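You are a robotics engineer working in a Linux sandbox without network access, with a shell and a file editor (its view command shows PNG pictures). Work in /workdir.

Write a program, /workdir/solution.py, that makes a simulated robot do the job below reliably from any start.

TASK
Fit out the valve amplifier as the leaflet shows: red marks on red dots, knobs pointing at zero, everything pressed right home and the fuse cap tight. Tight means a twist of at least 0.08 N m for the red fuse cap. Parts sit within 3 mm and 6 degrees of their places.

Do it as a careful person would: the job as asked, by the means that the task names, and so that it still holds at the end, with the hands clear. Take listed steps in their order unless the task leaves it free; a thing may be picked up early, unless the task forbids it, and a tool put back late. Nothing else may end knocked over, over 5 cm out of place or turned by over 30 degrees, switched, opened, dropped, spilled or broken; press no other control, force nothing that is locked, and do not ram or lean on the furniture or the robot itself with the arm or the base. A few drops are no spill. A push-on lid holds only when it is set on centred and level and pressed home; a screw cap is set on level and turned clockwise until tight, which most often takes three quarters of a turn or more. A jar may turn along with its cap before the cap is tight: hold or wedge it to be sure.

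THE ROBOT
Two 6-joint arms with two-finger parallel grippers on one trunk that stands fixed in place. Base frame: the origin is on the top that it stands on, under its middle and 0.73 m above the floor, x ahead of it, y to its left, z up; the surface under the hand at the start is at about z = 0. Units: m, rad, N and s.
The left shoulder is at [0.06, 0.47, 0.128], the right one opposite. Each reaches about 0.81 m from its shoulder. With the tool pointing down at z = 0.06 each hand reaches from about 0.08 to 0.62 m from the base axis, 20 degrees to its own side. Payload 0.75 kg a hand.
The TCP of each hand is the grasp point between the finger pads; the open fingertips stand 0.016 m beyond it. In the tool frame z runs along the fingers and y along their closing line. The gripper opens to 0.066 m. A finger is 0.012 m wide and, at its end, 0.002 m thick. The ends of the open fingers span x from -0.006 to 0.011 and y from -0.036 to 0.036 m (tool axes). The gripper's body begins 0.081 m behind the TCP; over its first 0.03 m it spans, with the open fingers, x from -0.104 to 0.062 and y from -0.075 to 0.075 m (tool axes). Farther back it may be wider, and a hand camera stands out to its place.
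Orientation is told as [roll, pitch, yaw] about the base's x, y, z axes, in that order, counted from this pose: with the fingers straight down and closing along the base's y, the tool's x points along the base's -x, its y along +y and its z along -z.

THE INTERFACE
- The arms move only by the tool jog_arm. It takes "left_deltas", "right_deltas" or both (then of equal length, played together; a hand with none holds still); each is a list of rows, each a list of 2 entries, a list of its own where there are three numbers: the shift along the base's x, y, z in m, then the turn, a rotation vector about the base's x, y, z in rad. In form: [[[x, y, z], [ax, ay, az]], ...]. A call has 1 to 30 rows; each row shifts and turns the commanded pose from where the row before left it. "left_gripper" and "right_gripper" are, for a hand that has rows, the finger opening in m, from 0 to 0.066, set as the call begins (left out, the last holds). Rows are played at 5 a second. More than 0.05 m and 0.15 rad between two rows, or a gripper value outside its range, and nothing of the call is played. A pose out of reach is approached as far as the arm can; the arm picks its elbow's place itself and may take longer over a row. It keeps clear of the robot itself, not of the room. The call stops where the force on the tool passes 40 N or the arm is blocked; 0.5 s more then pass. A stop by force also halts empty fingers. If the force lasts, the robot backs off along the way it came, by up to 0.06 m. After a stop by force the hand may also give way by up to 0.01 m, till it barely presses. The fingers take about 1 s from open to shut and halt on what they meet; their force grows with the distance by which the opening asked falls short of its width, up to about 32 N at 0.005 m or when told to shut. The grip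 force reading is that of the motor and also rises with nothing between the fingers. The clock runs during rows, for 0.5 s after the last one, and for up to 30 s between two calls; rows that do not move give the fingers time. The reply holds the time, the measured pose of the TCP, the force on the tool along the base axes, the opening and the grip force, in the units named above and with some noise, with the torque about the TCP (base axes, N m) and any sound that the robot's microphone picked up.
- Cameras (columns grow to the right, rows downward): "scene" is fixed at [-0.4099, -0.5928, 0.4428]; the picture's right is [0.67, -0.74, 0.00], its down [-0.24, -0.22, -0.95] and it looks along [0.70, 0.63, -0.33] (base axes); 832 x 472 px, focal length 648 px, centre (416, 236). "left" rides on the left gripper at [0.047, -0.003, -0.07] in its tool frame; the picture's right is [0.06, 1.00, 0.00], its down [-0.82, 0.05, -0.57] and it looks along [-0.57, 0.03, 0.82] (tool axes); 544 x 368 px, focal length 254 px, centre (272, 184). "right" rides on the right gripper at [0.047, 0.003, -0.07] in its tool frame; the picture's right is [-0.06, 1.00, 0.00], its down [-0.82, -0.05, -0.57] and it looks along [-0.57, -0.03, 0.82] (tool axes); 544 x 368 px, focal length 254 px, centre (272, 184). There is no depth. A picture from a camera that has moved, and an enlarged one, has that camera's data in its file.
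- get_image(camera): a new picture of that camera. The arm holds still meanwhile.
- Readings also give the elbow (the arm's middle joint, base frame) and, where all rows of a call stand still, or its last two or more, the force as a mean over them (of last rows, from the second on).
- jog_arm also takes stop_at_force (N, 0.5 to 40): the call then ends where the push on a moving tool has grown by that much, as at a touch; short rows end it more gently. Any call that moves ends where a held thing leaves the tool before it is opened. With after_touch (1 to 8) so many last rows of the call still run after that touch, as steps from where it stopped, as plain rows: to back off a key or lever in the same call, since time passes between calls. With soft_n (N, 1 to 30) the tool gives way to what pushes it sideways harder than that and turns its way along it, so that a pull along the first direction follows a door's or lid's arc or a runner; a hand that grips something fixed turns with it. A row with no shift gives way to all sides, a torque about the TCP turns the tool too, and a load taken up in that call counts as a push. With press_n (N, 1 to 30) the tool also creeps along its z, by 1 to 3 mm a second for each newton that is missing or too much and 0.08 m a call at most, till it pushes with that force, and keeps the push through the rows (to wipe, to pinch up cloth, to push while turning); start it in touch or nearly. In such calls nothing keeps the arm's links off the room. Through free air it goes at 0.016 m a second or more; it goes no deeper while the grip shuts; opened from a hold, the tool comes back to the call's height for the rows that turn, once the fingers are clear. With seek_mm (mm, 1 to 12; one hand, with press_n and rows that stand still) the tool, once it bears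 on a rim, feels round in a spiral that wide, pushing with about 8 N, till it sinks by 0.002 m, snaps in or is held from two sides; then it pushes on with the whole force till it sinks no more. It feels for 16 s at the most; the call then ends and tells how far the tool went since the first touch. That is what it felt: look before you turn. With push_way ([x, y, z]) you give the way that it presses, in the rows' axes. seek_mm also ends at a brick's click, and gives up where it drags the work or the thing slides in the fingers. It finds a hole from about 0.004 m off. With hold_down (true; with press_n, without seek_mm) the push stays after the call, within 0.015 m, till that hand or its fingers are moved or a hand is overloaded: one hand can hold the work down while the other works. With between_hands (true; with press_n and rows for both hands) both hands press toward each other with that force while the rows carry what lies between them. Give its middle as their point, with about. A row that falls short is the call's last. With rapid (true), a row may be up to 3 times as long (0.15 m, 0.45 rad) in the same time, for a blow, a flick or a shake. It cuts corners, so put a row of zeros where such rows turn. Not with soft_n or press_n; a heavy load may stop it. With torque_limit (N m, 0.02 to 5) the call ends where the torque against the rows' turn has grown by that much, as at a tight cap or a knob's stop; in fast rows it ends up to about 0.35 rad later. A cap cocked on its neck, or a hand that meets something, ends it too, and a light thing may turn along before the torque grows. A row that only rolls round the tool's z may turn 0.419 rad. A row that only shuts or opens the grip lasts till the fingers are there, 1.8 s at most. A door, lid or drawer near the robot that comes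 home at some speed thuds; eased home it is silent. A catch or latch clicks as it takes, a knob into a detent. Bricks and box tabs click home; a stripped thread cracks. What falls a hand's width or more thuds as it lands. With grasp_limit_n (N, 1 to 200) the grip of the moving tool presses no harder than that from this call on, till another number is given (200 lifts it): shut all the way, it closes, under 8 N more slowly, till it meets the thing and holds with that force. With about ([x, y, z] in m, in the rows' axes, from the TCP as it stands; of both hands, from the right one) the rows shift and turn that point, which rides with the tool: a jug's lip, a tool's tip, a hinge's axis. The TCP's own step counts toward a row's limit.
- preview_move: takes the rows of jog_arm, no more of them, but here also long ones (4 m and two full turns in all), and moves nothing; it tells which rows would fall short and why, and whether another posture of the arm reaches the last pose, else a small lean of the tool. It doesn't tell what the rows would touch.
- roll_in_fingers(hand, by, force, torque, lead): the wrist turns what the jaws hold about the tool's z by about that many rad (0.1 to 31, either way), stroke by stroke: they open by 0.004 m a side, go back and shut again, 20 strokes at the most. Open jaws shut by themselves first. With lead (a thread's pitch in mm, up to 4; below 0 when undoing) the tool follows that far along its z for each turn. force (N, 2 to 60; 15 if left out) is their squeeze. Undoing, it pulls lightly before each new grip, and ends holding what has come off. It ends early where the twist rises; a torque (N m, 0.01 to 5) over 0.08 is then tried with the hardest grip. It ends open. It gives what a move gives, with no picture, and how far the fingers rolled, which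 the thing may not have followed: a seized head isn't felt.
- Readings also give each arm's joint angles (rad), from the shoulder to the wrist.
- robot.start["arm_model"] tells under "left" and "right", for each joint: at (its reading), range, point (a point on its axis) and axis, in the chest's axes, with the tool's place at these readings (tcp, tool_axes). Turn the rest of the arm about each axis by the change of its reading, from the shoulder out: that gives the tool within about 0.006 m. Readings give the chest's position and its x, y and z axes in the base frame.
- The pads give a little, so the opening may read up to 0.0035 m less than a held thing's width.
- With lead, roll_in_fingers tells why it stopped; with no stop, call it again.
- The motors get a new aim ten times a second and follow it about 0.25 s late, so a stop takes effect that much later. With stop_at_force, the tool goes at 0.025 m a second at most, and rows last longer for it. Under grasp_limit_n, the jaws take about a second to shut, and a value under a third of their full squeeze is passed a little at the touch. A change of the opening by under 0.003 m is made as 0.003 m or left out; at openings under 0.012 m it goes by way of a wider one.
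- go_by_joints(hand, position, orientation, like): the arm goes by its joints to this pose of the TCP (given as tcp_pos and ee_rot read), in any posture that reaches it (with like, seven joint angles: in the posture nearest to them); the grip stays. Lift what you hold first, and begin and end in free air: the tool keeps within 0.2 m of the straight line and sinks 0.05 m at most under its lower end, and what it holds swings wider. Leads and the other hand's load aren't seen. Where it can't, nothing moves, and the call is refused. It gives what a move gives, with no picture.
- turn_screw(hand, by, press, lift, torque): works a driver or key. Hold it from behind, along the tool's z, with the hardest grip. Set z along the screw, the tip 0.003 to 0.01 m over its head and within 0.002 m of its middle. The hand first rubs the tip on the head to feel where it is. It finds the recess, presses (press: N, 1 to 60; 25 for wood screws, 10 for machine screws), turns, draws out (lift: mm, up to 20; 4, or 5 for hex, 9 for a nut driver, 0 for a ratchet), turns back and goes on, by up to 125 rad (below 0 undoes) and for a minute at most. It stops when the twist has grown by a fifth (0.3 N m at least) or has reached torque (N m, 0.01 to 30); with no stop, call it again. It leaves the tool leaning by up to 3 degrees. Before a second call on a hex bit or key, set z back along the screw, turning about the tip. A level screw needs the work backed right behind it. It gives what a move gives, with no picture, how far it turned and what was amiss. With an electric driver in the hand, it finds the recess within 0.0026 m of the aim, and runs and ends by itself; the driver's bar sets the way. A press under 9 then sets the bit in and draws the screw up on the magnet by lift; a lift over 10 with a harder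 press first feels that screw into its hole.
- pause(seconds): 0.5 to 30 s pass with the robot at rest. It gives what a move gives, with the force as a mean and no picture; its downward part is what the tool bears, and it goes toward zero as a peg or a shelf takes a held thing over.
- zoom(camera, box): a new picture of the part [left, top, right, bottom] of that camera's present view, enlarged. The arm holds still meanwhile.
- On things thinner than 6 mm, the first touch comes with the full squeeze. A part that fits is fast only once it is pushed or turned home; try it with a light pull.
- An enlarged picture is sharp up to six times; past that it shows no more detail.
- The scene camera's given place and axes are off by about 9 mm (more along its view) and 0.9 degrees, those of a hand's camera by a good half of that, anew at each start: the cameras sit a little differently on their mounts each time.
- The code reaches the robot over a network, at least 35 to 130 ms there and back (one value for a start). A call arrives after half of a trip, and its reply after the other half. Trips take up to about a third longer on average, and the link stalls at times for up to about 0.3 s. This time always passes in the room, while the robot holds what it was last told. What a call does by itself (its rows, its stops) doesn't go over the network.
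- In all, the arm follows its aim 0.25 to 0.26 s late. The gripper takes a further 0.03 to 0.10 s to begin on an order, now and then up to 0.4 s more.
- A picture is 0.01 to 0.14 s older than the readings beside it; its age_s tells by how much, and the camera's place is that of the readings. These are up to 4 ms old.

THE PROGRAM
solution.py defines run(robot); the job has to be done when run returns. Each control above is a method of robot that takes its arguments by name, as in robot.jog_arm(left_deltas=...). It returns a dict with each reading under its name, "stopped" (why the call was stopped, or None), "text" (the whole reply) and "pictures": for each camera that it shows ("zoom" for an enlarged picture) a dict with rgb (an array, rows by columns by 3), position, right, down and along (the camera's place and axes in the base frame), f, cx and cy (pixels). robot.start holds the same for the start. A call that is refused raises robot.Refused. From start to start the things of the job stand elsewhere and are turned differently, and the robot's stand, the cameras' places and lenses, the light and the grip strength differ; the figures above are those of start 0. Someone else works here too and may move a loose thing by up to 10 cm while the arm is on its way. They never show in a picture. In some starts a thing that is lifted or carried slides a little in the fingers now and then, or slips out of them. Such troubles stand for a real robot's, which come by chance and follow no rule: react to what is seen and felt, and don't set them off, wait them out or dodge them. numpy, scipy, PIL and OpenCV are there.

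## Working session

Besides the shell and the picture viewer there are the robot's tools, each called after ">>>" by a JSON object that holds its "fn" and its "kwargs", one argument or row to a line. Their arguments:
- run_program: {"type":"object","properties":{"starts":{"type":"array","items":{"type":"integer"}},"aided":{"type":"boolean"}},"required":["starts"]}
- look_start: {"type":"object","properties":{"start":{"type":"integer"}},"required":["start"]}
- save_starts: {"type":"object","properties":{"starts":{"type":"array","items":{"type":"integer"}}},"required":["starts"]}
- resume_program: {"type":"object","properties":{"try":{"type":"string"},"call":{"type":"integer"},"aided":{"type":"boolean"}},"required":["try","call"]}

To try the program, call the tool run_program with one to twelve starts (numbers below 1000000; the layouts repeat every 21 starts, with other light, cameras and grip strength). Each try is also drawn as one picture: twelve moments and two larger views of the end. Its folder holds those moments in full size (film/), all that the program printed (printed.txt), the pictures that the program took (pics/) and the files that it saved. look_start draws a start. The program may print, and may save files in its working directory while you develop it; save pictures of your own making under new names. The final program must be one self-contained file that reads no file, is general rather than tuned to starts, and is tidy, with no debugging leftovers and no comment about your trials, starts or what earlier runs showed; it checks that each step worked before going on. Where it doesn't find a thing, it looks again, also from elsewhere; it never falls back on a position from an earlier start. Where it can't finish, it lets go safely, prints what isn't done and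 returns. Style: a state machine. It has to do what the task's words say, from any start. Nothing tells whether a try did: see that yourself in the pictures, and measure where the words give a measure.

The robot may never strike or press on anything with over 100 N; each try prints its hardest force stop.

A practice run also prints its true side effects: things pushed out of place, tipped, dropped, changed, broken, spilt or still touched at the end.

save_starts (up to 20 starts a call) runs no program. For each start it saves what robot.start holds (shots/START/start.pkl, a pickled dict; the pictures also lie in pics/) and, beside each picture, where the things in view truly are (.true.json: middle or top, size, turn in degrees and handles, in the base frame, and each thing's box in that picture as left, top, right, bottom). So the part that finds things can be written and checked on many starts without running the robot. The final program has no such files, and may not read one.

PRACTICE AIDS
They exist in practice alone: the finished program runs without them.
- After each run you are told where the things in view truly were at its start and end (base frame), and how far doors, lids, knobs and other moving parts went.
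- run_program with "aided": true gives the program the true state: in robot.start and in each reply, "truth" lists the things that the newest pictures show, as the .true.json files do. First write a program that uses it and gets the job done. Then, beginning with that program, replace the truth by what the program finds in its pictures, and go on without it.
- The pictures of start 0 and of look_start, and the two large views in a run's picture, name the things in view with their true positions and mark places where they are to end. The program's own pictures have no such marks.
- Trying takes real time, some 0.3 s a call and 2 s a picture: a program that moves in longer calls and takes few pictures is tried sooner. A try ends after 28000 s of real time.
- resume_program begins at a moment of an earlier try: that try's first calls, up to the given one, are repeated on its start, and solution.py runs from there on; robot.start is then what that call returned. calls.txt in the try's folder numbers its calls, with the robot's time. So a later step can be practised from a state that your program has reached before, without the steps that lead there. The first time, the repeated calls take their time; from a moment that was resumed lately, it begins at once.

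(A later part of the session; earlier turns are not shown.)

View /workdir/runs/048_start1024/film.png

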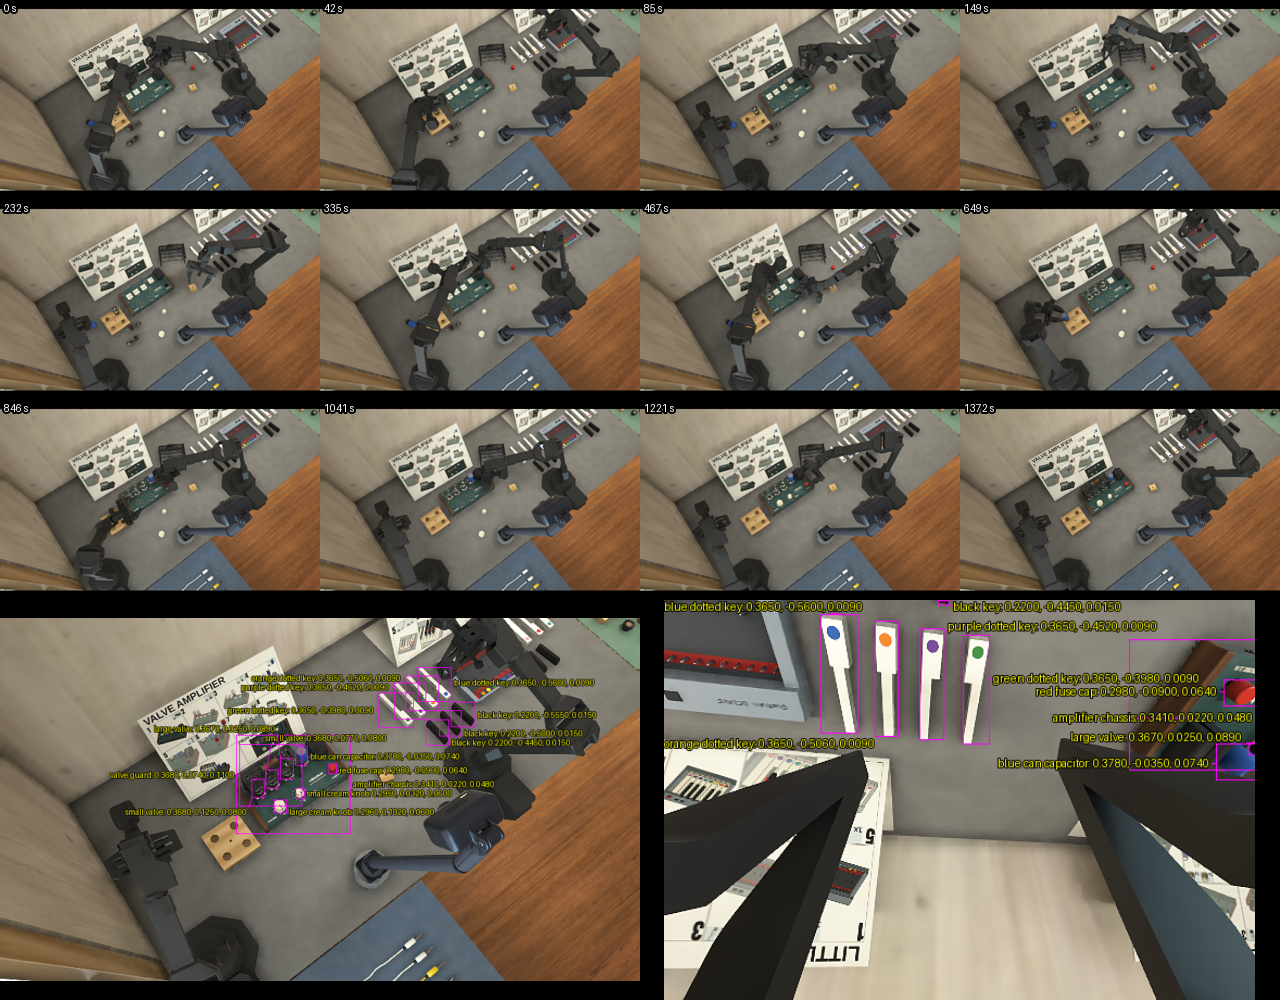

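```bash
cd /workdir; grep -h "DONE .*knob" runs/0[34]*_start*/log.txt | sed 's/.*DONE //' | awk '{print $1,$(NF-2)}' | sort | uniq -c | sort -k2,2 -k3,3n | head -40; grep -n "KNOB" src/*.py | cut -c1-190
```

```text
      1 large -2
     13 large -1
     35 large 0
     13 large 1
      8 large 2
      1 large 3
      1 small -4
      9 small -2
     20 small -1
     22 small 0
     15 small 1
      2 small 2
      1 small 3
      1 small 4
src/54_shapes.py:97:LARGE_KNOB_SHAPE, SMALL_KNOB_SHAPE, GUARD_SHAPE = knob_shape(15.8), knob_shape(10.8), guard_shape()
src/58_things.py:118:LARGE_KNOB, SMALL_KNOB = knob("large knob", LARGE_KNOB_SHAPE, 15.8), knob("small knob", SMALL_KNOB_SHAPE, 10.8)
src/58_things.py:136:KNOBS = LARGE_KNOB, SMALL_KNOB
src/58_things.py:137:LOOK_ALIKES = {SMALL_VALVE: LARGE_VALVE, LARGE_VALVE: SMALL_VALVE, SMALL_KNOB: LARGE_KNOB, LARGE_KNOB: SMALL_KNOB}
src/58_things.py:193:         Step(LARGE_KNOB, shift([*SHAFTS[0], PLATE + 2 * MM])),
src/58_things.py:194:         Step(SMALL_KNOB, shift([*SHAFTS[1], PLATE + 2 * MM])),
src/64_finding.py:9:             KNOBS, (SMALL_VALVE, SMALL_VALVE, LARGE_VALVE), (FUSE,)]
src/84_inserting.py:96:        if self.kind in KNOBS:
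src/84_inserting.py:179:        if self.kind in KNOBS:
```

```bash
cd /workdir; ls runs/048_start1024/pics | grep -c png; sed -n 150,212p src/90_job.py
```

```text
211
        arm, grip = self.plan.choose_grip()
        take(self.cell, arm, self.thing, grip)
        self.fumbles, self.lowerings, self.searched = 0, 0, False
        return State.CARRY

    def carry(self):
        return (State.SET_DOWN, State.BRING, State.HAND_OVER)[self.plan.costs_ahead(self.cell.holder).argmin()]

    def set_down(self):
        arm = self.cell.holder
        self.lowerings += 1
        set_down(self.cell, arm, self.plan.choose_rest(arm, in_the_open=self.lowerings > 3))
        self.count_leg()
        return State.CHOOSE

    def hand_over(self):
        arm = self.cell.holder
        hand_over(self.cell, arm, self.plan.choose_taking(arm))
        self.count_leg()
        return State.CARRY

    def count_leg(self):
        self.fumbles = 0
        self.legs += 1
        if self.legs > 4:
            raise Setback(f"the {self.thing.kind.name} has been passed on again and again")

    def bring(self):
        arm = self.cell.holder
        self.insertion = Insertion(self.cell, arm, self.plan.choose_home(arm))
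        self.insertion.arrive()
        return State.ALIGN

    # Fitting it

    def align(self):
        self.insertion.align()
        return State.PRESS

    def press(self):
        if self.insertion.press() or not self.insertion.draw_out():
            return State.RELEASE
        self.insertion.try_anew()
        return State.ALIGN

    def release(self):
        self.thing.home = self.insertion.home
        let_go(self.cell, self.insertion.arm)
        self.cell.set_chassis(self.cell.chassis)
        return State.CHECK

    def seat(self):
        self.insertion.seatings += 1
        seat_cap(self.cell, self.thing, self.error[2, 3])
        self.insertion.watch()
        return State.CHECK

    def screw(self):
        screw_tight(self.cell, self.thing, max(self.error[2, 3], 0), self.insertion.easy_twists)
        self.insertion.presses += 1
        self.insertion.watch()
        return State.CHECK
```

```bash
cd /workdir; for f in runs/04[0-6]_start*/log.txt runs/03[5-9]_start*/log.txt; do grep -B12 "DONE small knob" $f | grep "measure\|inspect\|DONE" | sed 's/.*\] \(measure\|inspect\|DONE\)/\1/' | awk -v f=$(basename $(dirname $f)) '{ if($1=="DONE"){ print f, m, "|", i, "| true", $(NF-2); } else { s=$0; sub(/.*ERR \[/,"",s); sub(/\].*/,"",s); n=split(s,a," "); if($1=="measure") m="meas " a[6] " true " $(NF-2); else i="insp " a[6]; } }'; done | sort -k12,12n | awk '{print}' | head -80
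```

```text
037_start100  | insp -0.4 | true 1
037_start101  | insp 0.7 | true 1
037_start102  | insp 1.4 | true 1
037_start103  | insp 0.4 | true 1
037_start104  | insp 1.1 | true 1
037_start105  | insp 0.1 | true 0
037_start94  | insp -0.2 | true -1
037_start96  | insp 0.2 | true 0
037_start97  | insp 0.1 | true 0
037_start98  | insp -0.9 | true -1
037_start99 meas -0.2 true 2 | insp 2.6 | true 3
040_start106  | insp -0.8 | true -1
040_start107  | insp 1.1 | true 1
040_start109  | insp 1.8 | true 2
040_start110  | insp 0.6 | true 0
040_start112  | insp -0.7 | true -1
040_start113  | insp -1.4 | true -1
040_start114  | insp -0.9 | true -1
040_start115  | insp -0.8 | true -2
040_start117  | insp 0.5 | true 1
040_start118  | insp -0.2 | true 0
040_start119  | insp -0.7 | true -1
040_start120 meas -0.7 true 4 | insp 3.2 | true 4
043_start124  | insp 0.3 | true 0
043_start125  | insp -0.6 | true -1
043_start126  | insp -0. | true 0
043_start127  | insp -0.1 | true 0
043_start128  | insp 0. | true 1
043_start129  | insp 0. | true 1
043_start131  | insp -0.5 | true 0
043_start132  | insp -0.9 | true -2
043_start134  | insp -1.1 | true -1
043_start136  | insp 0.1 | true -1
043_start137  | insp -1.4 | true -2
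043_start141  | insp -1.7 | true -2
046_start1000  | insp 0. | true 0
046_start1001  | insp -0.9 | true -1
046_start1006  | insp 0.3 | true 1
046_start1012  | insp -0.7 | true -2
046_start1013  | insp -0.5 | true 0
046_start1014  | insp 0.3 | true -1
046_start1015  | insp -1. | true -1
046_start1016  | insp 1. | true 1
046_start1017  | insp -2.1 | true -2
046_start1018  | insp -1.2 | true -2
046_start1019  | insp -0.2 | true -1
046_start1020  | insp 0.2 | true 0
```

```bash
cd /workdir; sed -n 60,100p src/54_shapes.py; sed -n 60,135p src/58_things.py
```

```text
        return (self.corners.min(0) + self.corners.max(0)) / 2


def knob_shape(radius):
    return Shape([Piece(lathe([(0, radius + 1.7), (2.5, radius + 1.7)]), "cream"),
                  Piece(lathe([(2.5, radius), (17.8, radius), (19, radius - 1.2)]), "cream", 0.7),
                  Piece(lathe([(19, radius - 1.2)]), "bright", make="flat")],
                 [Piece(brick((-0.8, 0.8), (-radius + 0.5, -1), (19, 19.15)), "dark", 3.0),
                  Piece(brick((-0.8, 0.8), (-radius - 0.3, -radius), (3, 18)), "dark", 2.0)])


def guard_shape():
    feet = [(-77, -28), (77, -28), (77, 28), (-77, 28)]
    return Shape([Piece(rod((*foot, 0), (*foot, 104.5), 3.5).corners, "dark") for foot in feet]
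                 + [Piece(rod((*a, z), (*b, z), 1.8).corners, "dark", 0.5) for a, b in zip(feet, feet[1:] + feet[:1])
                    for z in (26, 52, 78)]
                 + [Piece(brick((-81, 81), (-31.5, 31.5), (104.5, 106.5)), "dark"),
                    Piece(brick((-24, 24), (-6, 6), (118, 132)), "wood", 3.0)]
                 + [Piece(brick((x - 3, x + 3), (-23, 23), (106.5,)), "bright", 0.5, make="flat")
                    for x in np.arange(-5.5, 6) * 11.85]
                 + pins(MM * np.array(feet), 11, 2.0))


VALVE_BASE = Piece(lathe([(0, 14.8), (0.5, 15.3), (20, 15.3)]), "dark", 1.5)
SMALL_VALVE_SHAPE = Shape([VALVE_BASE, glass([(20, 14), (24, 14.5), (62, 14.5), (69, 11), (73, 3)]), mica(30.8), mica(54)],
                          [red_rib(15.3, 1.7, 13.3), *pins(VALVE_PINS)])
LARGE_VALVE_SHAPE = Shape([VALVE_BASE, glass([(20, 14.3), (47, 18.8), (55, 19.4), (64, 16.8), (72, 13)]),
                           glass([(72, 13), (81, 12.5), (88, 8), (90, 2)]), mica(31), mica(72)],
                          [red_rib(15.3, 1.7, 13.3), *pins(VALVE_PINS)])
CAPACITOR_SHAPE = Shape([Piece(lathe([(0, 14.7), (0.8, 15.5), (13.8, 15.5)]), "dark"),
                         Piece(lathe([(13.8, 16.4), (14.3, 16.9), (60.5, 16.9), (62, 15.5)]), "blue"),
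                         Piece(lathe([(62, 13.5)]), "wood", make="flat")],
                        [red_rib(15.5, 1, 13), *pins(CAPACITOR_PINS)])
FUSE_SHAPE = Shape([Piece(lathe([(bottom, radius), (top, radius)], sides=16), "any")
                    for bottom, top, radius in ((0, 6, 3.15), (6, 26, 2.9), (26, 32, 3.15))]
                   + [Piece(lathe([(end, 2.7)], sides=16), "any", make="flat") for end in (0, 32)])
CAP_SHAPE = Shape([Piece(lathe([(0, 10.8), (20.5, 10.8), (22, 9.5)]), "red")])
LARGE_KNOB_SHAPE, SMALL_KNOB_SHAPE, GUARD_SHAPE = knob_shape(15.8), knob_shape(10.8), guard_shape()

BLOCK_TOP, FUSE_BLOCK_TOP = 21 * MM, 16 * MM
BLOCK_HOLES = MM * np.array([[x, y, 21] for x in (-33, 33) for y in (-33, 33)])
    holds: list = field(default_factory=list)
    perches: list = field(default_factory=list)
    depth: float = 0.0
    stop: float = -3 * MM
    push: float = 0.0
    headroom: float = 0.03
    side_view: float = 1e-6
    swing: float = 0.1
    sides: int = 24

    @property
    def snaps_in(self):
        return self.stop < 0

    @cached_property
    def balls(self):
        return np.vstack([solid.balls() for solid in self.solids])

    @cached_property
    def tips(self):
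        """The lowest points of a part, which meet its place first."""
        corners = self.shape.corners
        return corners[corners[:, 2] < corners[:, 2].min() + 0.1 * MM]

    @cached_property
    def size(self):
        return length(np.ptp(self.shape.corners, axis=0))


def plug_in(name, shape, radius, top, leaning, look, holds):
    stances = [stance(shape, lowest=BLOCK_TOP - 16 * MM, floor=BLOCK_TOP - 0.5 * MM), stance(shape, leaning, circle(36))]
    holds = [Hold(height, back, width, cost=cost + (back / 13) ** 2 / 2, lowest=lowest)
             for height, width, cost, lowest in holds for back in (0, 6, 10)]
    perches = [stance(shape, angle, circle(24), lowest, odds=0.85) for lowest, angles in
               ((0.0, (25, 45, 70, 110, 135)), (BLOCK_TOP, (70, 90, 110)), (PLATE, (75, 90, 105))) for angle in angles]
    perches += raised(shape, (BLOCK_TOP, PLATE + 1.5 * MM))
    return Kind(name, shape, [cylinder(radius, 0, top), cylinder(0.011, -0.016, 0)], stances, (look, 0.02), holds, perches,
                depth=16 * MM, push=29.0, side_view=0.06)


def knob(name, shape, radius):
    holds = [Hold(height, back, 2 * radius, cost=cost, lowest=3)
             for height, back, cost in ((12, 8, 0.0), (13, 10, 0.2), (15, 11, 0.5))]
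    return Kind(name, shape, [cylinder(radius * MM, 0, 0.019)], [stance(shape)], ("bright", radius * MM), holds,
                raised(shape), depth=10 * MM, push=29.0, swing=0.05)


SMALL_VALVE = plug_in("small valve", SMALL_VALVE_SHAPE, 0.015, 0.073, 91, "dark",
                      [(40, 28, 0, 22), (53, 28, 0.2, 22)])
LARGE_VALVE = plug_in("large valve", LARGE_VALVE_SHAPE, 0.0194, 0.091, 86, "dark", [(54, 38.8, 0, 22), (10, 30.6, 2, -99)])
CAPACITOR = plug_in("capacitor", CAPACITOR_SHAPE, 0.0168, 0.062, 90, "blue",
                    [(24, 33.6, 0.4, 12), (33, 33.6, 0, 12), (46, 33.6, 0.2, 12)])
FUSE = Kind("fuse", FUSE_SHAPE, [cylinder(3.2 * MM, 0, 0.032)],
            [stance(FUSE_SHAPE, lowest=5 * MM, floor=FUSE_BLOCK_TOP), stance(FUSE_SHAPE, 90, circle(36)[:18], odds=0.5),
             stance(FUSE_SHAPE, odds=0.4)],
            ("bright", 0.005), [Hold(27, 11, 6.3)], depth=22 * MM, stop=9 * MM, push=5.0, side_view=0.08, swing=0.03)
CAP = Kind("fuse cap", CAP_SHAPE, [cylinder(0.011, 0, 0.022)], [stance(CAP_SHAPE)], ("red", 0.011),
           [Hold(14, 6, 21.6)], raised(CAP_SHAPE), depth=6 * MM, stop=MM, push=5.0, swing=0.02)
LARGE_KNOB, SMALL_KNOB = knob("large knob", LARGE_KNOB_SHAPE, 15.8), knob("small knob", SMALL_KNOB_SHAPE, 10.8)
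GUARD = Kind("guard", GUARD_SHAPE, [box([-0.081, -0.032, -0.011], [0.081, 0.032, 0.1065]),
                                    box([-0.024, -0.006, 0.1065], [0.024, 0.006, 0.132])],
             [stance(GUARD_SHAPE, 0, circle(48)[:24]), stance(GUARD_SHAPE, 90, circle(48)),
              stance(GUARD_SHAPE, 90, circle(48), odds=0.8, axis="y")], ("dark", 0.05),
             [Hold(125, 4, 12), Hold(125, 5, 48, 90 * DEG, cost=0.5)], raised(GUARD_SHAPE, [PLATE + 1.5 * MM], circle(48)[:24]),
             depth=11 * MM, push=31.0, headroom=0.1, sides=2)
VALVE_BLOCK = Kind("valve block", VALVE_BLOCK_SHAPE, [box([-0.062, -0.062, 0], [0.062, 0.062, BLOCK_TOP])],
                   [stance(VALVE_BLOCK_SHAPE, 0, circle(48)[:12])], ("wood", 0.06))
FUSE_BLOCK = Kind("fuse block", FUSE_BLOCK_SHAPE, [box([-0.02, -0.02, 0], [0.02, 0.02, FUSE_BLOCK_TOP])],
                  [stance(FUSE_BLOCK_SHAPE, 0, circle(32)[:8])], ("wood", 0.02))
LEAFLET = Kind("leaflet", LEAFLET_SHAPE,
               [box([-0.215, -0.1, -0.01], [0.215, 0.1, 0.012]),
                box([-0.215, 0, -0.2], [0.215, 0.332, 0.005]).at(shift([0, -0.096, 0]) @ turn("x", 54 * DEG))],
               [stance(LEAFLET_SHAPE, 0, DEG * np.arange(-110, -69, 2.0), 2 * MM)], ("bright", 0.1))
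CAMERA_ON_TOOL = np.array([0.047, 0.0, -0.07])
FINGERTIP = MM * np.array([[-4, 0, 16], [9, 0, 16]])
PLUG_INS = SMALL_VALVE, LARGE_VALVE, CAPACITOR
```

```bash
cd /workdir; for r in 037_start99 040_start120; do echo == $r; grep -B40 "DONE small knob" runs/$r/log.txt | cut -c1-200 | tail -32; done
```

```text
== 037_start99
   push F10 left 2.7 [ 0.3 -0.4  2.7  7.3  5.3 -6.5] [ 0.6 -1.1 17.3]  snap
[1169|1888] == RELEASE large knob cpu 321
[1171|1892] == CHECK large knob cpu 321
[1173|1892] inspect [220, 221] large knob 0.67 d [-0.2 -0.  -0.8 -0.1 -0.  -0.6]  marks [15, 12] ERR [-0.1 -0.  -0.1 -0.   0.1 -0.6] TRUE [-0. -1.  0.] yaw 0 tilt 0
[1173|1892] DONE large knob legs 1 snapped True presses 0 tries 0 TRUE [-0. -1.  0.] yaw 0 tilt 0
[1173|1892] == CHOOSE small knob cpu 321
[1173|1892] == LOCATE small knob cpu 321
[1178|1899] locate [222] small knob 0.57 d [ 0.4 -0.6  0.3 -0.2 -0.5  0. ] 
[1178|1899] mark [223] small knob 0.68 d [  0.    0.   -0.1   0.   -0.2 147.9]  mark 0.93 22
[1178|1899] == TAKE small knob cpu 321
[1178|1899] grip right cost 2.36 h12 w22 tilt 22 eye [ 12.   3. 101.]
[1183|1907] last look [224] small knob 0.56 d [ 1.3 -1.3 -0.6  0.4  0.3  0. ] 
[1189|1918] closed 20.7 gap 46 F 31.4 miss [-0.1  0.2  0.2  0.  -0.2 -0.1]
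[1191|1920] held [225] small knob 0.59 d [ 0.6 -0.6 -0.8  0.1  0.1 -1.2]  (slid 0.54 kept 0.59)
[1191|1920] == CARRY small knob cpu 322
[1191|1920] place costs=[inf 0.1 inf]
[1191|1920] == BRING small knob cpu 322
[1195|1930] held [226] small knob 0.66 d [-0.7 -0.2  5.1 -1.9  5.5  0.8]  (slid 0.66 kept 0.50)
[1202|1937] measure [227, 228] small knob 0.64 d [-0.   0.   0.7 -0.1  0.1 -0.2]  marks [8, 16] ERR [ 1.2  0.3 41.9  0.1  0.3 -0.3] TRUE [ 2.  0. 33.] yaw 2 tilt 3
[1203|1938] == ALIGN small knob cpu 323
[1208|1944] measure [229, 230] small knob 0.63 d [ 0.1 -0.1  0.1  0.  -0.2 -0.2]  marks [10, 12] ERR [-0.3 -0.2 13.9 -0.1 -0.3 -0.2] TRUE [-0.  0.  5.] yaw 2 tilt 4
[1208|1944] == PRESS small knob cpu 323
   push F0 left 13.8 [ 0.   0.  13.8 -1.7 -0.2 -1.1] [-0.6 -1.3  1.3]  
   push F0 left 13.1 [ 0.  -0.2 13.1 -1.7 -0.1 -2.1] [-2.1 -1.7  4.8]  
   push F2 left 12.4 [ 0.4  0.3 12.4  1.  -2.8  4.6] [-3.2 -2.9  8.9]  
   push F5 left 12.3 [ 0.6  0.3 12.3  2.6 -4.6  8.9] [-3.  -2.7 13.6]  
[1214|1957] !! stopped in row 3 (right hand): it sank and bears again, or is held from two sides; the commanded pose is now the measured one snap
[1214|1957] SEEK moved [-0.5 -1.2 -1.5] [ 2.5 -1.9  0.1]
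[1214|1957] == RELEASE small knob cpu 323
[1216|1961] == CHECK small knob cpu 323
[1218|1961] inspect [231, 232] small knob 0.61 d [-0.2  0.  -0.7 -0.1  0.7  2.6]  marks [16, 14] ERR [-0.2  0.  -0.  -0.1  0.7  2.6] TRUE [-0.  0.  0.] yaw 3 tilt 0
[1218|1961] DONE small knob legs 1 snapped True presses 0 tries 0 TRUE [-0.  0.  0.] yaw 3 tilt 0
== 040_start120
[1070|1724] !!  snap
   push F8 left 2.7 [ 0.5 -0.1  2.7 -0.6 -2.2 -1. ] [-2.9 -2.9 15.1]  snap
[1071|1725] == RELEASE large knob cpu 302
[1073|1729] == CHECK large knob cpu 302
[1075|1729] inspect [205, 206] large knob 0.58 d [-0.3 -0.1 -0.5 -0.7  0.2  0.1]  marks [11, 14] ERR [-0.2 -0.2  0.  -0.6  0.3  0.1] TRUE [-0. -1.  0.] yaw 1 tilt 0
[1075|1729] DONE large knob legs 2 snapped True presses 0 tries 0 TRUE [-0. -1.  0.] yaw 1 tilt 0
[1075|1729] == CHOOSE small knob cpu 302
[1075|1729] == LOCATE small knob cpu 303
[1080|1734] locate [207] small knob 0.53 d [ 0.6  0.8 -1.6  0.1 -0.5  0. ] 
[1080|1734] mark [208] small knob 0.65 d [  0.    0.    0.4   0.    0.  147.7]  mark 0.92 22
[1080|1734] == TAKE small knob cpu 303
[1080|1734] grip right cost 2.28 h12 w22 tilt 22 eye [ 14.  -2. 107.]
[1085|1742] last look [209] small knob 0.55 d [ 1.9 -0.2 -1.4  0.3  0.3  0. ] 
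[1089|1749] closed 20.7 gap 46 F 32.6 miss [ 0.4  0.4  2.1 -0.  -0.1 -0.2]
[1091|1752] held [210] small knob 0.59 d [ 0.5 -1.2 -0.8 -0.3  0.  -0.3]  (slid 0.60 kept 0.59)
[1091|1752] == CARRY small knob cpu 304
[1091|1752] place costs=[inf 0.4 inf]
[1091|1752] == BRING small knob cpu 304
[1095|1762] held [211] small knob 0.55 d [-0.1  0.  -0.2  0.   0.  -0.1]  (slid 0.61 kept 0.55)
[1102|1768] measure [212, 213] small knob 0.60 d [ 0.2 -0.5  7.9 -1.4  4.3 -3.2]  marks [8, 14] ERR [ 0.3 -1.1 49.8 -1.2  4.4 -3.6] TRUE [-0. -1. 40.] yaw 1 tilt 0
[1103|1771] == ALIGN small knob cpu 304
[1110|1780] measure [214, 215] small knob 0.59 d [-0.7  0.1 -5.  -0.7  2.4  1.1]  marks [9, 11] ERR [-0.9  3.6 13.8 -0.2  1.9  1.4] TRUE [-0.  4. 10.] yaw 5 tilt 1
[1117|1791] measure [216, 217] small knob 0.63 d [ 0.3 -0.1  3.3  0.5 -0.9 -0.8]  marks [9, 12] ERR [-0.1 -0.8  9.4  0.  -0.4 -0.7] TRUE [-0. -1.  2.] yaw 4 tilt 3
[1117|1791] == PRESS small knob cpu 305
   push F0 left 11.5 [ 0.2  0.2 11.5  0.6 -1.3 -4. ] [-1.9  0.6  5.6]  
   push F2 left 10.7 [-0.   0.3 10.7  0.7 -1.4 -2.1] [-2.   0.4 10.2]  
[1120|1795] !!  snap
   push F5 left 10.0 [-0.1  0.4 10.  -4.7 -4.5  1.6] [-4.7 -1.7 13.3]  snap
[1121|1796] == RELEASE small knob cpu 305
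[1123|1800] == CHECK small knob cpu 305
[1125|1800] inspect [218, 219] small knob 0.59 d [-0.2 -0.1 -0.3 -0.6  0.4  3.2]  marks [16, 12] ERR [-0.1 -0.1  0.  -0.6  0.5  3.2] TRUE [-0.  0.  0.] yaw 4 tilt 0
[1125|1800] DONE small knob legs 1 snapped True presses 0 tries 0 TRUE [-0.  0.  0.] yaw 4 tilt 0
```

```bash
cd /workdir; sed -n 140,260p src/56_fitting.py; grep -n "def fit_held" -A45 src/*.py | cut -d- -f3- | cut -c1-170
```

```text
            gain = drop * np.abs(drop) / (drop ** 2 + CLEAR_EDGE ** 2) * view.shows_well(pixels)
            scores[index] = spacing * weights[line.owners] @ (np.maximum(gain, -0.3) - 0.15)
    return scores


def likeliest(shape, poses, shifts, scores, count):
    """The shifted poses that scored best in a scan, each some way from those that did better."""
    rows, columns = np.unravel_index(np.argsort(-scores, axis=None)[:1500], scores.shape)
    guesses, chosen = shift(shifts[columns]) @ poses[rows], []
    while len(guesses) and len(chosen) < count:
        chosen.append(guesses[0])
        ends = moved(guesses, [shape.corners.min(0), shape.corners.max(0)])
        guesses = guesses[length(ends - ends[0]).max(1) > 7 * MM]
    return chosen


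def best_turn(views, shape, pose, floor=-1.0, turns=circle(72)):
    """The pose turned about its own z so that the marks fit best."""
    poses = pose @ turn("z", turns)
    scores = sum(scan_outline(view, shape.marks, poses, np.zeros((1, 3)), 0.8 * MM, shape.pieces, floor)[:, 0]
                 for view in views)
    return poses[scores.argmax()]
src/62_examining.py:94:def fit_held(views, thing, grip, reaches, slack=1.0, starts=(np.eye(4),), **options):
    """Fits a part that the fingers hold; it can slide and swing between the pads, and roll a little."""
    roll = 0.15 * slack if thing.kind.shape.marks else 0.015
    doubt = [4 * MM * slack, 1.5 * MM, 5 * MM * slack, 0.015, thing.kind.swing * slack, roll]
    return best_fit(fit_outlines(views, thing.kind.shape.pieces, thing.pose, pivot(thing, grip), doubt, reaches,
                                 start=thing.pose @ start, **options) for start in starts)


def search_held(views, thing, grip):
    """Fits a part that may have slid or swung far between the pads; a fit counts for more if more of it shows."""
    frame, cell = pivot(thing, grip), 2 * MM
    poses = frame @ turn("y", DEG * np.arange(-120, 121, 5)) @ inverse(frame) @ thing.pose
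    lengthwise, aside = grid(np.arange(-14, 15) * cell, np.arange(-9, 10) * cell)
    shifts = np.outer(lengthwise, frame[:3, 2]) + np.outer(aside, frame[:3, 0])
    scores = sum(scan_outline(view, thing.kind.shape.body, poses, shifts, cell, spacing=thing.kind.size / 30) for view in views)
    fits = [fit_held(views, Thing(thing.kind, guess), replace(grip, pose=inverse(guess) @ thing.pose @ grip.pose),
                     WIDE_REACHES, play=ARM_ERROR * np.eye(3))
            for guess in likeliest(thing.kind.shape, poses, shifts, scores, 8)]
    return max(fits, key=lambda fit: fit.score * fit.amount.sum() ** 0.35)


def rival_hold(views, thing, grip, fit):
    """The fit of a held part, or one elsewhere between the pads that suits the views clearly better."""
    swung = search_held(views, thing, grip)
    stayed = fit_held(views, Thing(thing.kind, fit.pose), grip, (1.5 * MM, MM), slack=0.1, play=ARM_ERROR * np.eye(3))
    trace("swung", views=views, thing=thing, fit=swung, stayed=stayed.score)
    return swung if swung.score > stayed.score + 0.12 else fit
```

```bash
cd /workdir; for f in runs/04[36]_start*/log.txt; do grep -B30 "DONE small knob" $f | grep "measure.*small knob" | tail -1 | sed 's/.*small knob//' | awk -v f=$(basename $(dirname $f)) '{print f,$0}' | cut -c1-170; done
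```

```text
043_start124  0.57 d [ 0.   0.2 -0.9 -0.9 -0.1  0.2]  marks [7, 20] ERR [-0.1 -0.3 13.4 -1.1 -0.1  0.1] TRUE [ 0.  0. 13.] yaw 0 tilt 1
043_start125  0.50 d [ 0.1 -0.  -0.3 -0.1  0.1  0.3]  marks [9, 11] ERR [ 0.4  0.2 14.  -0.3 -0.2  0.1] TRUE [ 0. -1. 14.] yaw -1 tilt 1
043_start126  0.65 d [-0.  -0.1  0.  -0.1  0.  -0.1]  marks [11, 17] ERR [-0.1  0.2 14.8 -0.  -0.2 -0. ] TRUE [-1.  1. 14.] yaw 0 tilt 1
043_start127  0.59 d [ 0.  -0.   0.  -0.1 -0.   0.1]  marks [12, 15] ERR [-0.3 -0.3 12.5  0.1  0.   0.1] TRUE [-0. -0. 12.] yaw 0 tilt 2
043_start128  0.50 d [-0.   0.  -0.   0.  -0.   0.1]  marks [10, 14] ERR [ 0.  -0.6 14.1 -0.1 -0.3 -0. ] TRUE [-0. -1. 14.] yaw 1 tilt 0
043_start129  0.53 d [-0.  -0.1 -0.1  0.1 -0.1 -0.2]  marks [7, 13] ERR [ 0.  -0.  13.6 -0.  -0.2  0. ] TRUE [ 1. -0. 13.] yaw 1 tilt 1
043_start131  0.61 d [ 0.1 -0.   0.2  0.4 -0.1 -0.2]  marks [11, 17] ERR [-0.3 -0.8 13.9  0.5 -0.  -0.3] TRUE [-1. -1. 14.] yaw 0 tilt 2
043_start132  0.55 d [-0.  -0.2 -0.3  0.2  0.3 -0.3]  marks [13, 17] ERR [-0.2 -0.3 14.3 -0.   0.3 -0.4] TRUE [-0. -1. 14.] yaw 0 tilt 1
043_start134  0.57 d [-0.   0.   0.  -0.1  0.1 -0. ]  marks [12, 17] ERR [ 0.5  0.1 14.6 -0.1  0.1 -0.1] TRUE [ 1.  0. 14.] yaw -1 tilt 1
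043_start136  0.68 d [ 0.  -0.2  0.6 -0.3  0.  -0.1]  marks [6, 16] ERR [ 0.3 -0.1 12.2 -0.5 -0.2 -0. ] TRUE [ 0. -0. 12.] yaw -1 tilt 1
043_start137  0.51 d [-0.  -0.  -0.   0.2  0.2 -0.5]  marks [10, 19] ERR [-0.6  0.1 14.5 -0.1  0.1 -0.5] TRUE [-0.  0. 14.] yaw -2 tilt 1
043_start141  0.52 d [ 0.   0.   0.  -0.  -0.3  0.9]  marks [9, 15] ERR [ 0.6  0.1 14.4 -0.  -0.1  0.7] TRUE [ 1.  0. 14.] yaw -2 tilt 1
046_start1000  0.64 d [-0.1 -0.  -0.2 -0.6  0.2  0.3]  marks [7, 15] ERR [ 0.  -0.1 13.2 -0.8 -0.1  0.4] TRUE [-0.  0. 13.] yaw 0 tilt 1
046_start1001  0.66 d [ 0.  -0.   0.2 -0.3 -0.1  0.1]  marks [5, 19] ERR [ 0.6 -0.4 15.7 -0.4 -0.2  0.1] TRUE [ 1.  0. 16.] yaw -1 tilt 0
046_start1006  0.59 d [-0.  -0.  -0.1 -0.1  0.   0. ]  marks [10, 16] ERR [-0.4  0.8 14.7 -0.2  0.1  0.2] TRUE [ 0.  1. 15.] yaw 1 tilt 1
046_start1012  0.65 d [ 0.3 -0.3  0.7 -0.1  0.1  0. ]  marks [5, 14] ERR [ 0.6 -0.  14.3 -0.1  0.2 -0.2] TRUE [-0. -0. 14.] yaw -2 tilt 1
046_start1013  0.63 d [ 0.  -0.2  0.1 -0.5  0.  -0.2]  marks [11, 10] ERR [ 0.1 -0.3 14.7 -0.5  0.1 -0.2] TRUE [ 1. -0. 14.] yaw 0 tilt 1
046_start1014  0.56 d [ 0.   0.  -0.1  0.2  0.1 -0.1]  marks [13, 21] ERR [-0.  -0.3 13.1  0.4 -0.  -0.1] TRUE [-0. -1. 13.] yaw 0 tilt 0
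046_start1015  0.63 d [ 0.1  0.  -0.  -0.  -0.3 -0. ]  marks [11, 14] ERR [-0.  -0.3 13.8 -0.2 -0.1 -0.2] TRUE [ 0. -1. 14.] yaw -1 tilt 1
046_start1016  0.51 d [ 0.1 -0.   0.1  0.  -0.4  0.7]  marks [9, 14] ERR [ 0.5 -0.4 13.5 -0.3 -0.4  0.6] TRUE [ 1. -1. 13.] yaw 1 tilt 1
046_start1017  0.52 d [-0.   0.   0.1 -0.1  0.  -0.4]  marks [7, 21] ERR [-0.3  0.4 13.9 -0.1  0.1 -0.5] TRUE [-0.  0. 14.] yaw -2 tilt 1
046_start1018  0.64 d [ 0.  -0.  -0.  -0.5  0.1 -0.3]  marks [4, 15] ERR [-0.3 -0.  13.7 -0.6  0.1  0. ] TRUE [-1. -0. 14.] yaw -2 tilt 1
046_start1019  0.55 d [-0.1  0.  -0.   0.1  0.1  0.4]  marks [12, 18] ERR [ 0.2  0.2 14.  -0.3 -0.   0.2] TRUE [ 1.  0. 14.] yaw -1 tilt 1
046_start1020  0.66 d [-0.  -0.1  0.3  0.3  0.1 -0.6]  marks [10, 20] ERR [-0.1 -0.5 14.4  0.6  0.1 -0.5] TRUE [-0. -0. 13.] yaw 0 tilt 1
```

```bash
cd /workdir; grep -n "seek\|" runs/048_start1024/calls.txt | sed -n '770,850p' | awk '{printf "%s %s %s | ", $1,$2,$4}'; echo; ls runs/048_start1024/pics | grep png | tail -45 | tr '\n' ' '
```

```text
770:770 1148.2 jog_arm | 771:771 1149.2 jog_arm | 772:772 1150.2 jog_arm | 773:773 1151.1 jog_arm | 774:774 1152.1 jog_arm | 775:775 1153.1 jog_arm | 776:776 1154.1 jog_arm | 777:777 1155.3 jog_arm | 778:778 1157.1 jog_arm | 779:779 1159.5 jog_arm | 780:780 1159.6 zoom | 781:781 1159.7 zoom | 782:782 1160.0 preview_move | 783:783 1163.0 jog_arm | 784:784 1163.1 preview_move | 785:785 1166.5 jog_arm | 786:786 1166.6 zoom | 787:787 1167.8 preview_move | 788:788 1172.0 jog_arm | 789:789 1172.1 zoom | 790:790 1173.9 jog_arm | 791:791 1175.5 jog_arm | 792:792 1177.3 jog_arm | 793:793 1179.1 jog_arm | 794:794 1181.7 jog_arm | 795:795 1181.8 zoom | 796:796 1181.9 preview_move | 797:797 1183.9 jog_arm | 798:798 1184.0 zoom | 799:799 1184.1 get_image | 800:800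 1184.9 preview_move | 801:801 1188.2 jog_arm | 802:802 1188.3 zoom | 803:803 1188.4 zoom | 804:804 1191.4 jog_arm | 805:805 1191.5 zoom | 806:806 1191.6 zoom | 807:807 1193.2 jog_arm | 808:808 1194.8 jog_arm | 809:809 1197.0 jog_arm | 810:810 1199.2 jog_arm | 811:811 1199.3 zoom | 812:812 1199.4 zoom | 813:813 1200.6 jog_arm | 814:814 1201.6 jog_arm | 815:815 1202.6 jog_arm | 816:816 1203.6 jog_arm | 817:817 1204.5 jog_arm | 818:818 1205.5 jog_arm | 819:819 1206.5 jog_arm | 820:820 1207.5 jog_arm | 821:821 1208.5 jog_arm | 822:822 1209.5 jog_arm | 823:823 1210.5 jog_arm | 824:824 1211.5 jog_arm | 825:825 1212.7 jog_arm | 826:826 1214.3 jog_arm | 827:827 1216.7 jog_arm | 828:828 1216.8 zoom | 829:829 1216.8 zoom | 830:830 1217.2 preview_move | 831:831 1220.6 jog_arm | 832:832 1220.7 preview_move | 833:833 1224.5 jog_arm | 834:834 1224.6 zoom | 835:835 1236.8 preview_move | 836:836 1243.2 jog_arm | 837:837 1243.3 get_image | 838:838 1244.7 jog_arm | 839:839 1246.3 jog_arm | 840:840 1247.9 jog_arm | 841:841 1249.7 jog_arm | 842:842 1251.9 jog_arm | 843:843 1251.9 get_image | 844:844 1252.1 get_image | 845:845 1253.6 preview_move | 846:846 1260.4 jog_arm | 847:847 1264.6 jog_arm | 848:848 1264.7 get_image | 849:849 1265.1 get_image | 850:850 1268.8 jog_arm | 
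799_zoom.png 806_zoom.png 809_zoom.png 812_zoom.png 813_zoom.png 815_zoom.png 816_zoom.png 819_zoom.png 820_zoom.png 835_zoom.png 836_zoom.png 841_zoom.png 844_zoom.png 850_zoom.png 853_zoom.png 854_left.png 857_zoom.png 858_zoom.png 860_zoom.png 861_zoom.png 866_zoom.png 867_zoom.png 883_zoom.png 884_zoom.png 890_zoom.png 893_right.png 899_right.png 900_right.png 904_right.png 905_right.png 923_zoom.png 926_zoom.png 932_left.png 935_left.png 936_left.png 939_left.png 940_zoom.png 942_left.png 943_zoom.png 950_left.png 951_zoom.png 957_left.png 958_zoom.png 978_zoom.png 979_zoom.png 
```

```bash
cd /workdir; grep -n "def resumed" -A28 exp/h2.py; grep "== CHECK small knob\|== RELEASE small knob" runs/046_start1017/log.txt; cat src/80_handling.py | sed -n 1,150p
```

```text
114:def resumed(run,call,prepare=None):
115-    @guarded
116-    def go(robot):
117-        T.robot=robot; T.base=call; robot.hook=hook
118-        T.job=j=pickle.load(open('/workdir/runs/%s/cp/%d.pkl'%(run,call),'rb')); j.cell.link.robot=robot
119-        if prepare: prepare(j)
120-        j.run(); finish(robot)
121-    return go
122-def custom(run,call,f):
123-    @guarded
124-    def go(robot):
125-        T.robot=robot; T.base=call; robot.hook=hook
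126-        T.job=j=pickle.load(open('/workdir/runs/%s/cp/%d.pkl'%(run,call),'rb')); j.cell.link.robot=robot
127-        f(j)
128-    return go
129-def start_number(): return int(os.getcwd().split('start')[-1].split('_')[0])
130-def part(steps_for):
131-    @guarded
132-    def go(robot):
133-        T.robot=robot; robot.hook=hook; hook('start',{},robot.start); T.job=Job(robot); T.job.steps=steps_for(start_number()); T.job.run(); finish(robot)
134-    return go
[757|1110] == RELEASE small knob cpu 149 rss 260/277
[759|1114] == CHECK small knob cpu 149 rss 260/277
# ------------------------------------------------------------------------------------------------
# Looking closely, taking and setting down
# ------------------------------------------------------------------------------------------------

def close_look(arm, thing, margin):
    """A picture enlarged round a thing."""
    return arm.look(moved(thing.pose, thing.kind.balls[:, :3]), margin)


def go_and_look(cell, thing, tilts, liking=None):
    """Looks at a thing from close by, with the nearer camera if it can; liking rates the directions to look from."""
    distance = max(0.2, 2.0 * length(np.ptp(thing.kind.shape.corners, axis=0)))
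    points = moved(thing.pose, thing.kind.balls[:, :3])
    points = points[points[:, 2] > floor_under(thing)][::max(1, len(points) // 12)]
    nearer = cell.nearest(thing.middle)
    for arm, shares in ((nearer, (1, 1.3)), (nearer, (0.7, 1.7)), (cell.other(nearer), (0.7, 1, 1.3, 1.7))):
        joints, far, tilt, azimuth = vantages(arm, thing.middle, distance * np.array(shares), DEG * np.array(tilts))
        if len(joints):
            costs = 0.12 * travel(arm.joints, joints) + far - 2 * cell.sees(arm, joints, points, thing).mean(1)
            costs += tilt if liking is None else -liking(-pointing(azimuth, tilt, 0)[:, :3, 2])
            cell.park(cell.other(arm))
            with suppress(NoWay):
                cell.go_to_best(arm, joints, costs)
                return close_look(arm, thing, 0.03)
    raise Setback(f"no camera can get at the {thing.kind.name}")


def fit_nearby(view, kind, thing):
    """The fit of that kind of thing about where the given one is thought to be."""
    radius = min(0.012 + thing.kind.size / 6, 0.028)
    if kind is FUSE and floor_under(thing) > 0:
        return fit_in_block(view, thing)
    if kind is FUSE:
        return find_near([view], FUSE, thing.middle, radius, FUSE.stances[1:])
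    kept = fit_resting([view], Thing(kind, thing.pose), (8 * MM, *WIDE_REACHES[:3]))
    found = find_near([view], kind, thing.middle, radius, kind.stances + kind.perches * thing.perched)
    return kept if kept.score > found.score + 0.06 * (not thing.perched) else found


def locate(cell, thing):
    """Finds the thing's pose from close by, and tells it from its look-alike; returns the view.

    A thing that turns out to be some way off is looked at anew, since part of it may have been out of the picture.
    """
    tilts = (5, 20, 35, 50) if floor_under(thing) < 0 else (25, 35) if thing.kind is FUSE else (45, 55)
    view, aim = go_and_look(cell, thing, tilts), thing
    for looks_left in (2, 1, 0):
        fit = fit_nearby(view, thing.kind, aim)
        found = Thing(thing.kind, fit.pose)
        if not looks_left or fit.score < FAINT_FIT or length(found.middle - aim.middle) < 0.012:
            break
        view, aim = close_look(view.arm, found, 0.035), found
    for other in cell.loose(LOOK_ALIKES.get(thing.kind))[:1]:
        rival = fit_nearby(view, other.kind, aim)
        trace("rival", score=rival.score)
        if rival.score > max(fit.score + 0.03, GOOD_FIT):
            thing.kind, other.kind, fit = other.kind, thing.kind, rival
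    trace("locate", view=view, thing=thing, fit=fit)
    if fit.score < GOOD_FIT:
        raise cell.refute(thing)
    change, middle = inverse(thing.pose) @ fit.pose, thing.kind.shape.middle
    thing.turn_known &= bool(length(place(change, middle) - middle) < 7 * MM and lean(change) < 0.15)
    thing.pose = fit.pose @ turn("z", -heading(change) * (thing.turn_known and bool(thing.kind.shape.marks)))
    return view


def search_near(cell, kind, point, radius=0.09):
    """Looks for a part round the point, however it may have come to rest there; returns it, or None."""
    arm, steps = cell.nearest(point), np.linspace(-radius, radius, 5)
    area = plane(point[0] + steps, point[1] + steps, 0.03).reshape(-1, 3)
    joints, _, tilt, _ = vantages(arm, area.mean(0), [0.28, 0.34], DEG * np.array([5, 18, 30]))
    cell.park(cell.other(arm))
    costs = 0.1 * travel(arm.joints, joints) + 2 * tilt - 4 * in_sight(arm, joints, area).mean(1)
    cell.go_to_best(arm, joints, costs, [cylinder(2 * radius, 0, 0.165, *point[:2])])
    view = arm.look(area, kind.size / 3).without([body for thing in cell.things if thing.kind.holds for body in thing.bodies])
    stances = [rest for rest in kind.stances + kind.perches if rest.floor < 0]
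    found = Thing(kind, find_near([view], kind, point, radius, stances, 1.5 * MM + kind.size / 40).pose)
    fit = rescored([view], kind, fit_resting([view], found, WIDE_REACHES[1:]))
    trace("search", view=view, thing=found, fit=replace(fit, support=np.zeros(len(kind.shape.body))))
    return Thing(kind, fit.pose) if fit.score > FAIR_FIT else None


def find_mark(cell, thing, view):
    """Finds how a part is turned about its axis, from as many sides as it takes.

    If the mark does not show, it is taken to be on the side that was seen least, unless the part
    lies just as it was laid down, with the mark out of sight.
    """
    shape, turns = thing.kind.shape, circle(36)
    facing = place(thing.pose @ turn("z", turns), [0, -1, 0]) - place(thing.pose)
    unseen = np.ones(len(facing))
    for attempt in range(4):
        if attempt:
            view = go_and_look(cell, thing, (20, 35, 50, 60),
                               lambda ways: 4 * (ways @ facing.T > 0.45) @ unseen / unseen.sum())
        body = fit_resting([view], thing, WIDE_REACHES[:3], 4 * MM)
        turned = Thing(thing.kind, best_turn([view], shape, body.pose, floor_under(thing)))
        fit = fit_resting([view], turned, (2 * MM, 1.2 * MM), marks=True)
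        trace("mark", view=view, thing=thing, fit=fit)
        if mark_shown(view, fit, shape):
            thing.pose, thing.turn_known = fit.pose, True
            return
        unseen *= 1 - 0.9 * np.clip(2 * facing @ unit(place(view.pose) - thing.middle), 0, 1)
        if thing.turn_known and facing[0, 2] < -0.5:
            return
    thing.turn_known &= bool(unseen[0] > 0.3 and not upright(thing.pose))
    if not thing.turn_known:
        thing.pose = thing.pose @ turn("z", turns[unseen.argmax()])


def way_in(tool):
    """Tool poses on the way from the stand-off to the given one."""
    return tool @ shift(-UP * np.linspace(STAND_OFF, 0, 5)[:, None])


def last_look(arm, thing):
    """The pose of a thing as the hand that is about to take it sees it."""
    view = close_look(arm, thing, 0.012)
    in_fuse_block = thing.kind is FUSE and floor_under(thing) > 0
    fit = fit_in_block(view, thing) if in_fuse_block else fit_resting([view], thing, WIDE_REACHES[:3], 4 * MM)
    trace("last look", view=view, thing=thing, fit=fit)
    if fit.score < GOOD_FIT:
        raise Setback(f"the {thing.kind.name} does not show before the fingers")
    return fit.pose


def come_before(cell, arm, thing, grip):
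    """Brings the open hand to the stand-off of a grip on a thing at rest, and has a last look from there."""
    cell.park(cell.other(arm))
    for _ in range(3):
        stand_off = way_in(thing.pose @ grip.pose)[:1]
        cell.go(arm, arm.reach(stand_off)[0], cell.free_gap(arm, thing, stand_off, grip.gap, WIDE_OPEN))
        expected, thing.pose = thing.pose, last_look(arm, thing)
        if length(place(thing.pose) - place(expected)) < 6 * MM:
            break


def come_in(arm, target, gap, play):
    """Comes in from the stand-off with the fingers that far open; the play is what they have to spare."""
    onward = target[:3, 2]
    arm.set_gap(gap)
    arm.line(shift(-onward * 0.03) @ target)
    arm.settle(shift(-onward * 0.03) @ target, onward, tolerance=play / 6, tries=2)
    arm.line(target, 0.15)
    arm.settle(target, onward, tolerance=1.2 * MM, tries=2)


def close_on(arm, thing, grip, gap):
    """Comes in with the fingers that far open, and shuts them on the thing."""
    come_in(arm, thing.pose @ grip.pose, gap, gap - grip.width)
```

```bash
cd /workdir; sed -n 1,150p src/90_job.py; sed -n 245,330p src/90_job.py
```

```text
# ------------------------------------------------------------------------------------------------
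# The job as a state machine. Each state does one thing, checks it, and names the next state.
# ------------------------------------------------------------------------------------------------

SETBACKS_PER_STEP = 14
SEATED = 1.5 * MM
# A picture that makes no sense can also fail in the arithmetic.
FAULTS = Setback, ValueError, IndexError, TypeError, ArithmeticError, cv2.error


class State(Enum):
    CALIBRATE = auto()
    FIND_CHASSIS = auto()
    SURVEY = auto()
    SEARCH = auto()
    CHOOSE = auto()
    LOCATE = auto()
    DRAW_CLEAR = auto()
    TAKE = auto()
    CARRY = auto()
    SET_DOWN = auto()
    HAND_OVER = auto()
    BRING = auto()
    ALIGN = auto()
    PRESS = auto()
    RELEASE = auto()
    SEAT = auto()
    SCREW = auto()
    CHECK = auto()
    PRESS_HOME = auto()
    RECOVER = auto()
    FINISH = auto()
    END = auto()


class Job:
    """Setbacks, legs of the way and draws are counted for each step, fumbles and lowerings since a part was last taken."""

    def __init__(self, robot):
        self.cell = Cell(robot)
        self.steps = list(STEPS)
        self.state = State.CALIBRATE
        self.calibrated = self.surveyed = self.searched = False
        self.setbacks = self.legs = self.draws = self.fumbles = self.lowerings = 0
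        self.thing = self.last_had = self.drawing = self.plan = self.insertion = self.error = None

    @property
    def lacking(self):
        """The kinds of things of which fewer are known than there are."""
        known = [thing.kind for thing in self.cell.things]
        return [kind for group in INVENTORY for kind in group if known.count(kind) < group.count(kind)]

    def run(self):
        while self.state is not State.END:
            trace("state", job=self)
            try:
                self.state = getattr(self, self.state.name.lower())()
            except FAULTS as setback:
                self.note(setback)
                self.state = State.CHOOSE if isinstance(setback, Slid) else State.RECOVER
                if self.setbacks > SETBACKS_PER_STEP:
                    self.state = State.FINISH

    def note(self, setback):
        print(f"{self.state.name}: {setback}")
        trace("setback", setback=setback, job=self)
        self.setbacks += 1
        self.fumbles += not isinstance(setback, Slid)
        self.cell.unrest = min(0.4 * self.setbacks, 1.6)
        self.surveyed &= not isinstance(setback, Missing)

    # Getting to know the cell

    def calibrate(self):
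        self.cell.calibrate()
        self.calibrated = True
        return State.SURVEY

    def find_chassis(self):
        cell = self.cell
        arm = cell.other(cell.holder) if cell.holder else cell.nearest(place(cell.chassis))
        cell.park(cell.other(arm))
        cell.find_chassis(arm, CALIBRATED)
        return State.CHOOSE

    def survey(self):
        self.cell.survey()
        if self.lacking and self.setbacks < 2:
            raise Missing(self.lacking[0])
        self.surveyed, self.searched, self.fumbles = True, False, 0
        return State.CHOOSE

    def search(self):
        self.searched = True
        thing = search_near(self.cell, self.last_had.kind, self.last_had.middle)
        if thing:
            self.cell.things.append(thing)
            self.surveyed, self.fumbles = True, 0
        return State.CHOOSE

    # Getting a part to its place

    def choose(self):
        cell = self.cell
        if not self.steps:
            return State.FINISH
        if self.insertion and self.thing.home is not None:
            self.insertion.chassis = self.insertion.watched = cell.chassis
            self.insertion.watch()
            return State.CHECK
        if self.fumbles >= 3 and not cell.holder and self.thing in cell.loose(self.steps[0].kind):
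            raise cell.refute(self.thing)
        if not self.surveyed:
            lost = self.last_had and self.last_had.kind in self.lacking
            return State.SEARCH if lost and not self.searched else State.SURVEY
        if cell.holder:
            self.plan = Plan(cell, self.thing, self.steps[0])
            return State.CARRY if self.fumbles < 3 else State.SET_DOWN
        things = cell.loose(self.steps[0].kind)
        if not things:
            raise Missing(self.steps[0].kind)
        self.thing = things[cell.varied(np.array([0.2 * lean(thing.pose) - 2 * thing.perched for thing in things])).argmin()]
        return State.LOCATE

    def locate(self):
        cell, thing = self.cell, self.thing
        blocks = cell.loose(VALVE_BLOCK) if thing.kind in PLUG_INS and not upright(thing.pose) else []
        for target in [*blocks, thing]:
            view = locate(cell, target)
        if thing.kind is not self.steps[0].kind:
            return State.CHOOSE
        if thing.kind.shape.marks:
            find_mark(cell, thing, view)
        else:
            thing.turn_known = True
        if upright(thing.pose) and not thing.turn_known:
            raise Setback(f"the mark of the {thing.kind.name} does not show")
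        self.last_had = thing
        self.drawing = choose_draw(cell, thing) if self.draws < 2 + self.setbacks else None
        return State.DRAW_CLEAR if self.drawing else State.TAKE

    def draw_clear(self):
        arm, hook, draw = self.drawing
        self.draws += 1
        draw_clear(self.cell, arm, self.thing, hook, draw)
        return State.LOCATE

    def take(self):
        self.plan = Plan(self.cell, self.thing, self.steps[0])
        arm, grip = self.plan.choose_grip()
    # Setbacks, and the end

    def recover(self):
        """Frees both hands from what they touch, and forgets a part that has slipped out."""
        cell = self.cell
        for arm in cell.arms:
            if arm.has_lost_hold():
                cell.things.remove(arm.carried())
                arm.held, self.surveyed = None, False
        if self.insertion and self.insertion.at_its_place and not self.insertion.draw_out():
            return State.RELEASE
        for arm in cell.arms:
            if cell.room(arm) < 0.015:
                if not arm.held and arm.gap < MM:
                    arm.set_gap(arm.opening + 0.012)
                arm.back_off(UP if arm.held else -arm.tool[:3, 2])
        return State.FIND_CHASSIS if self.calibrated else State.CALIBRATE

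    def finish(self):
        cell = self.cell
        for action in [self.free_hands, self.put_away, *(partial(cell.park, arm) for arm in cell.arms)]:
            for _ in range(3):
                try:
                    action()
                    break
                except FAULTS as setback:
                    self.note(setback)
        print("Not done: " + ", ".join(step.kind.name for step in self.steps) if self.steps else "All parts are fitted.")
        return State.END

    def free_hands(self):
        if self.recover() is State.RELEASE:
            self.release()

    def put_away(self):
        """Sets a part that is still held down wherever it can rest."""
        arm = self.cell.holder
        if arm:
            set_down(self.cell, arm, self.plan.choose_rest(arm, in_the_open=True))


def run(robot):
    Job(robot).run()
```

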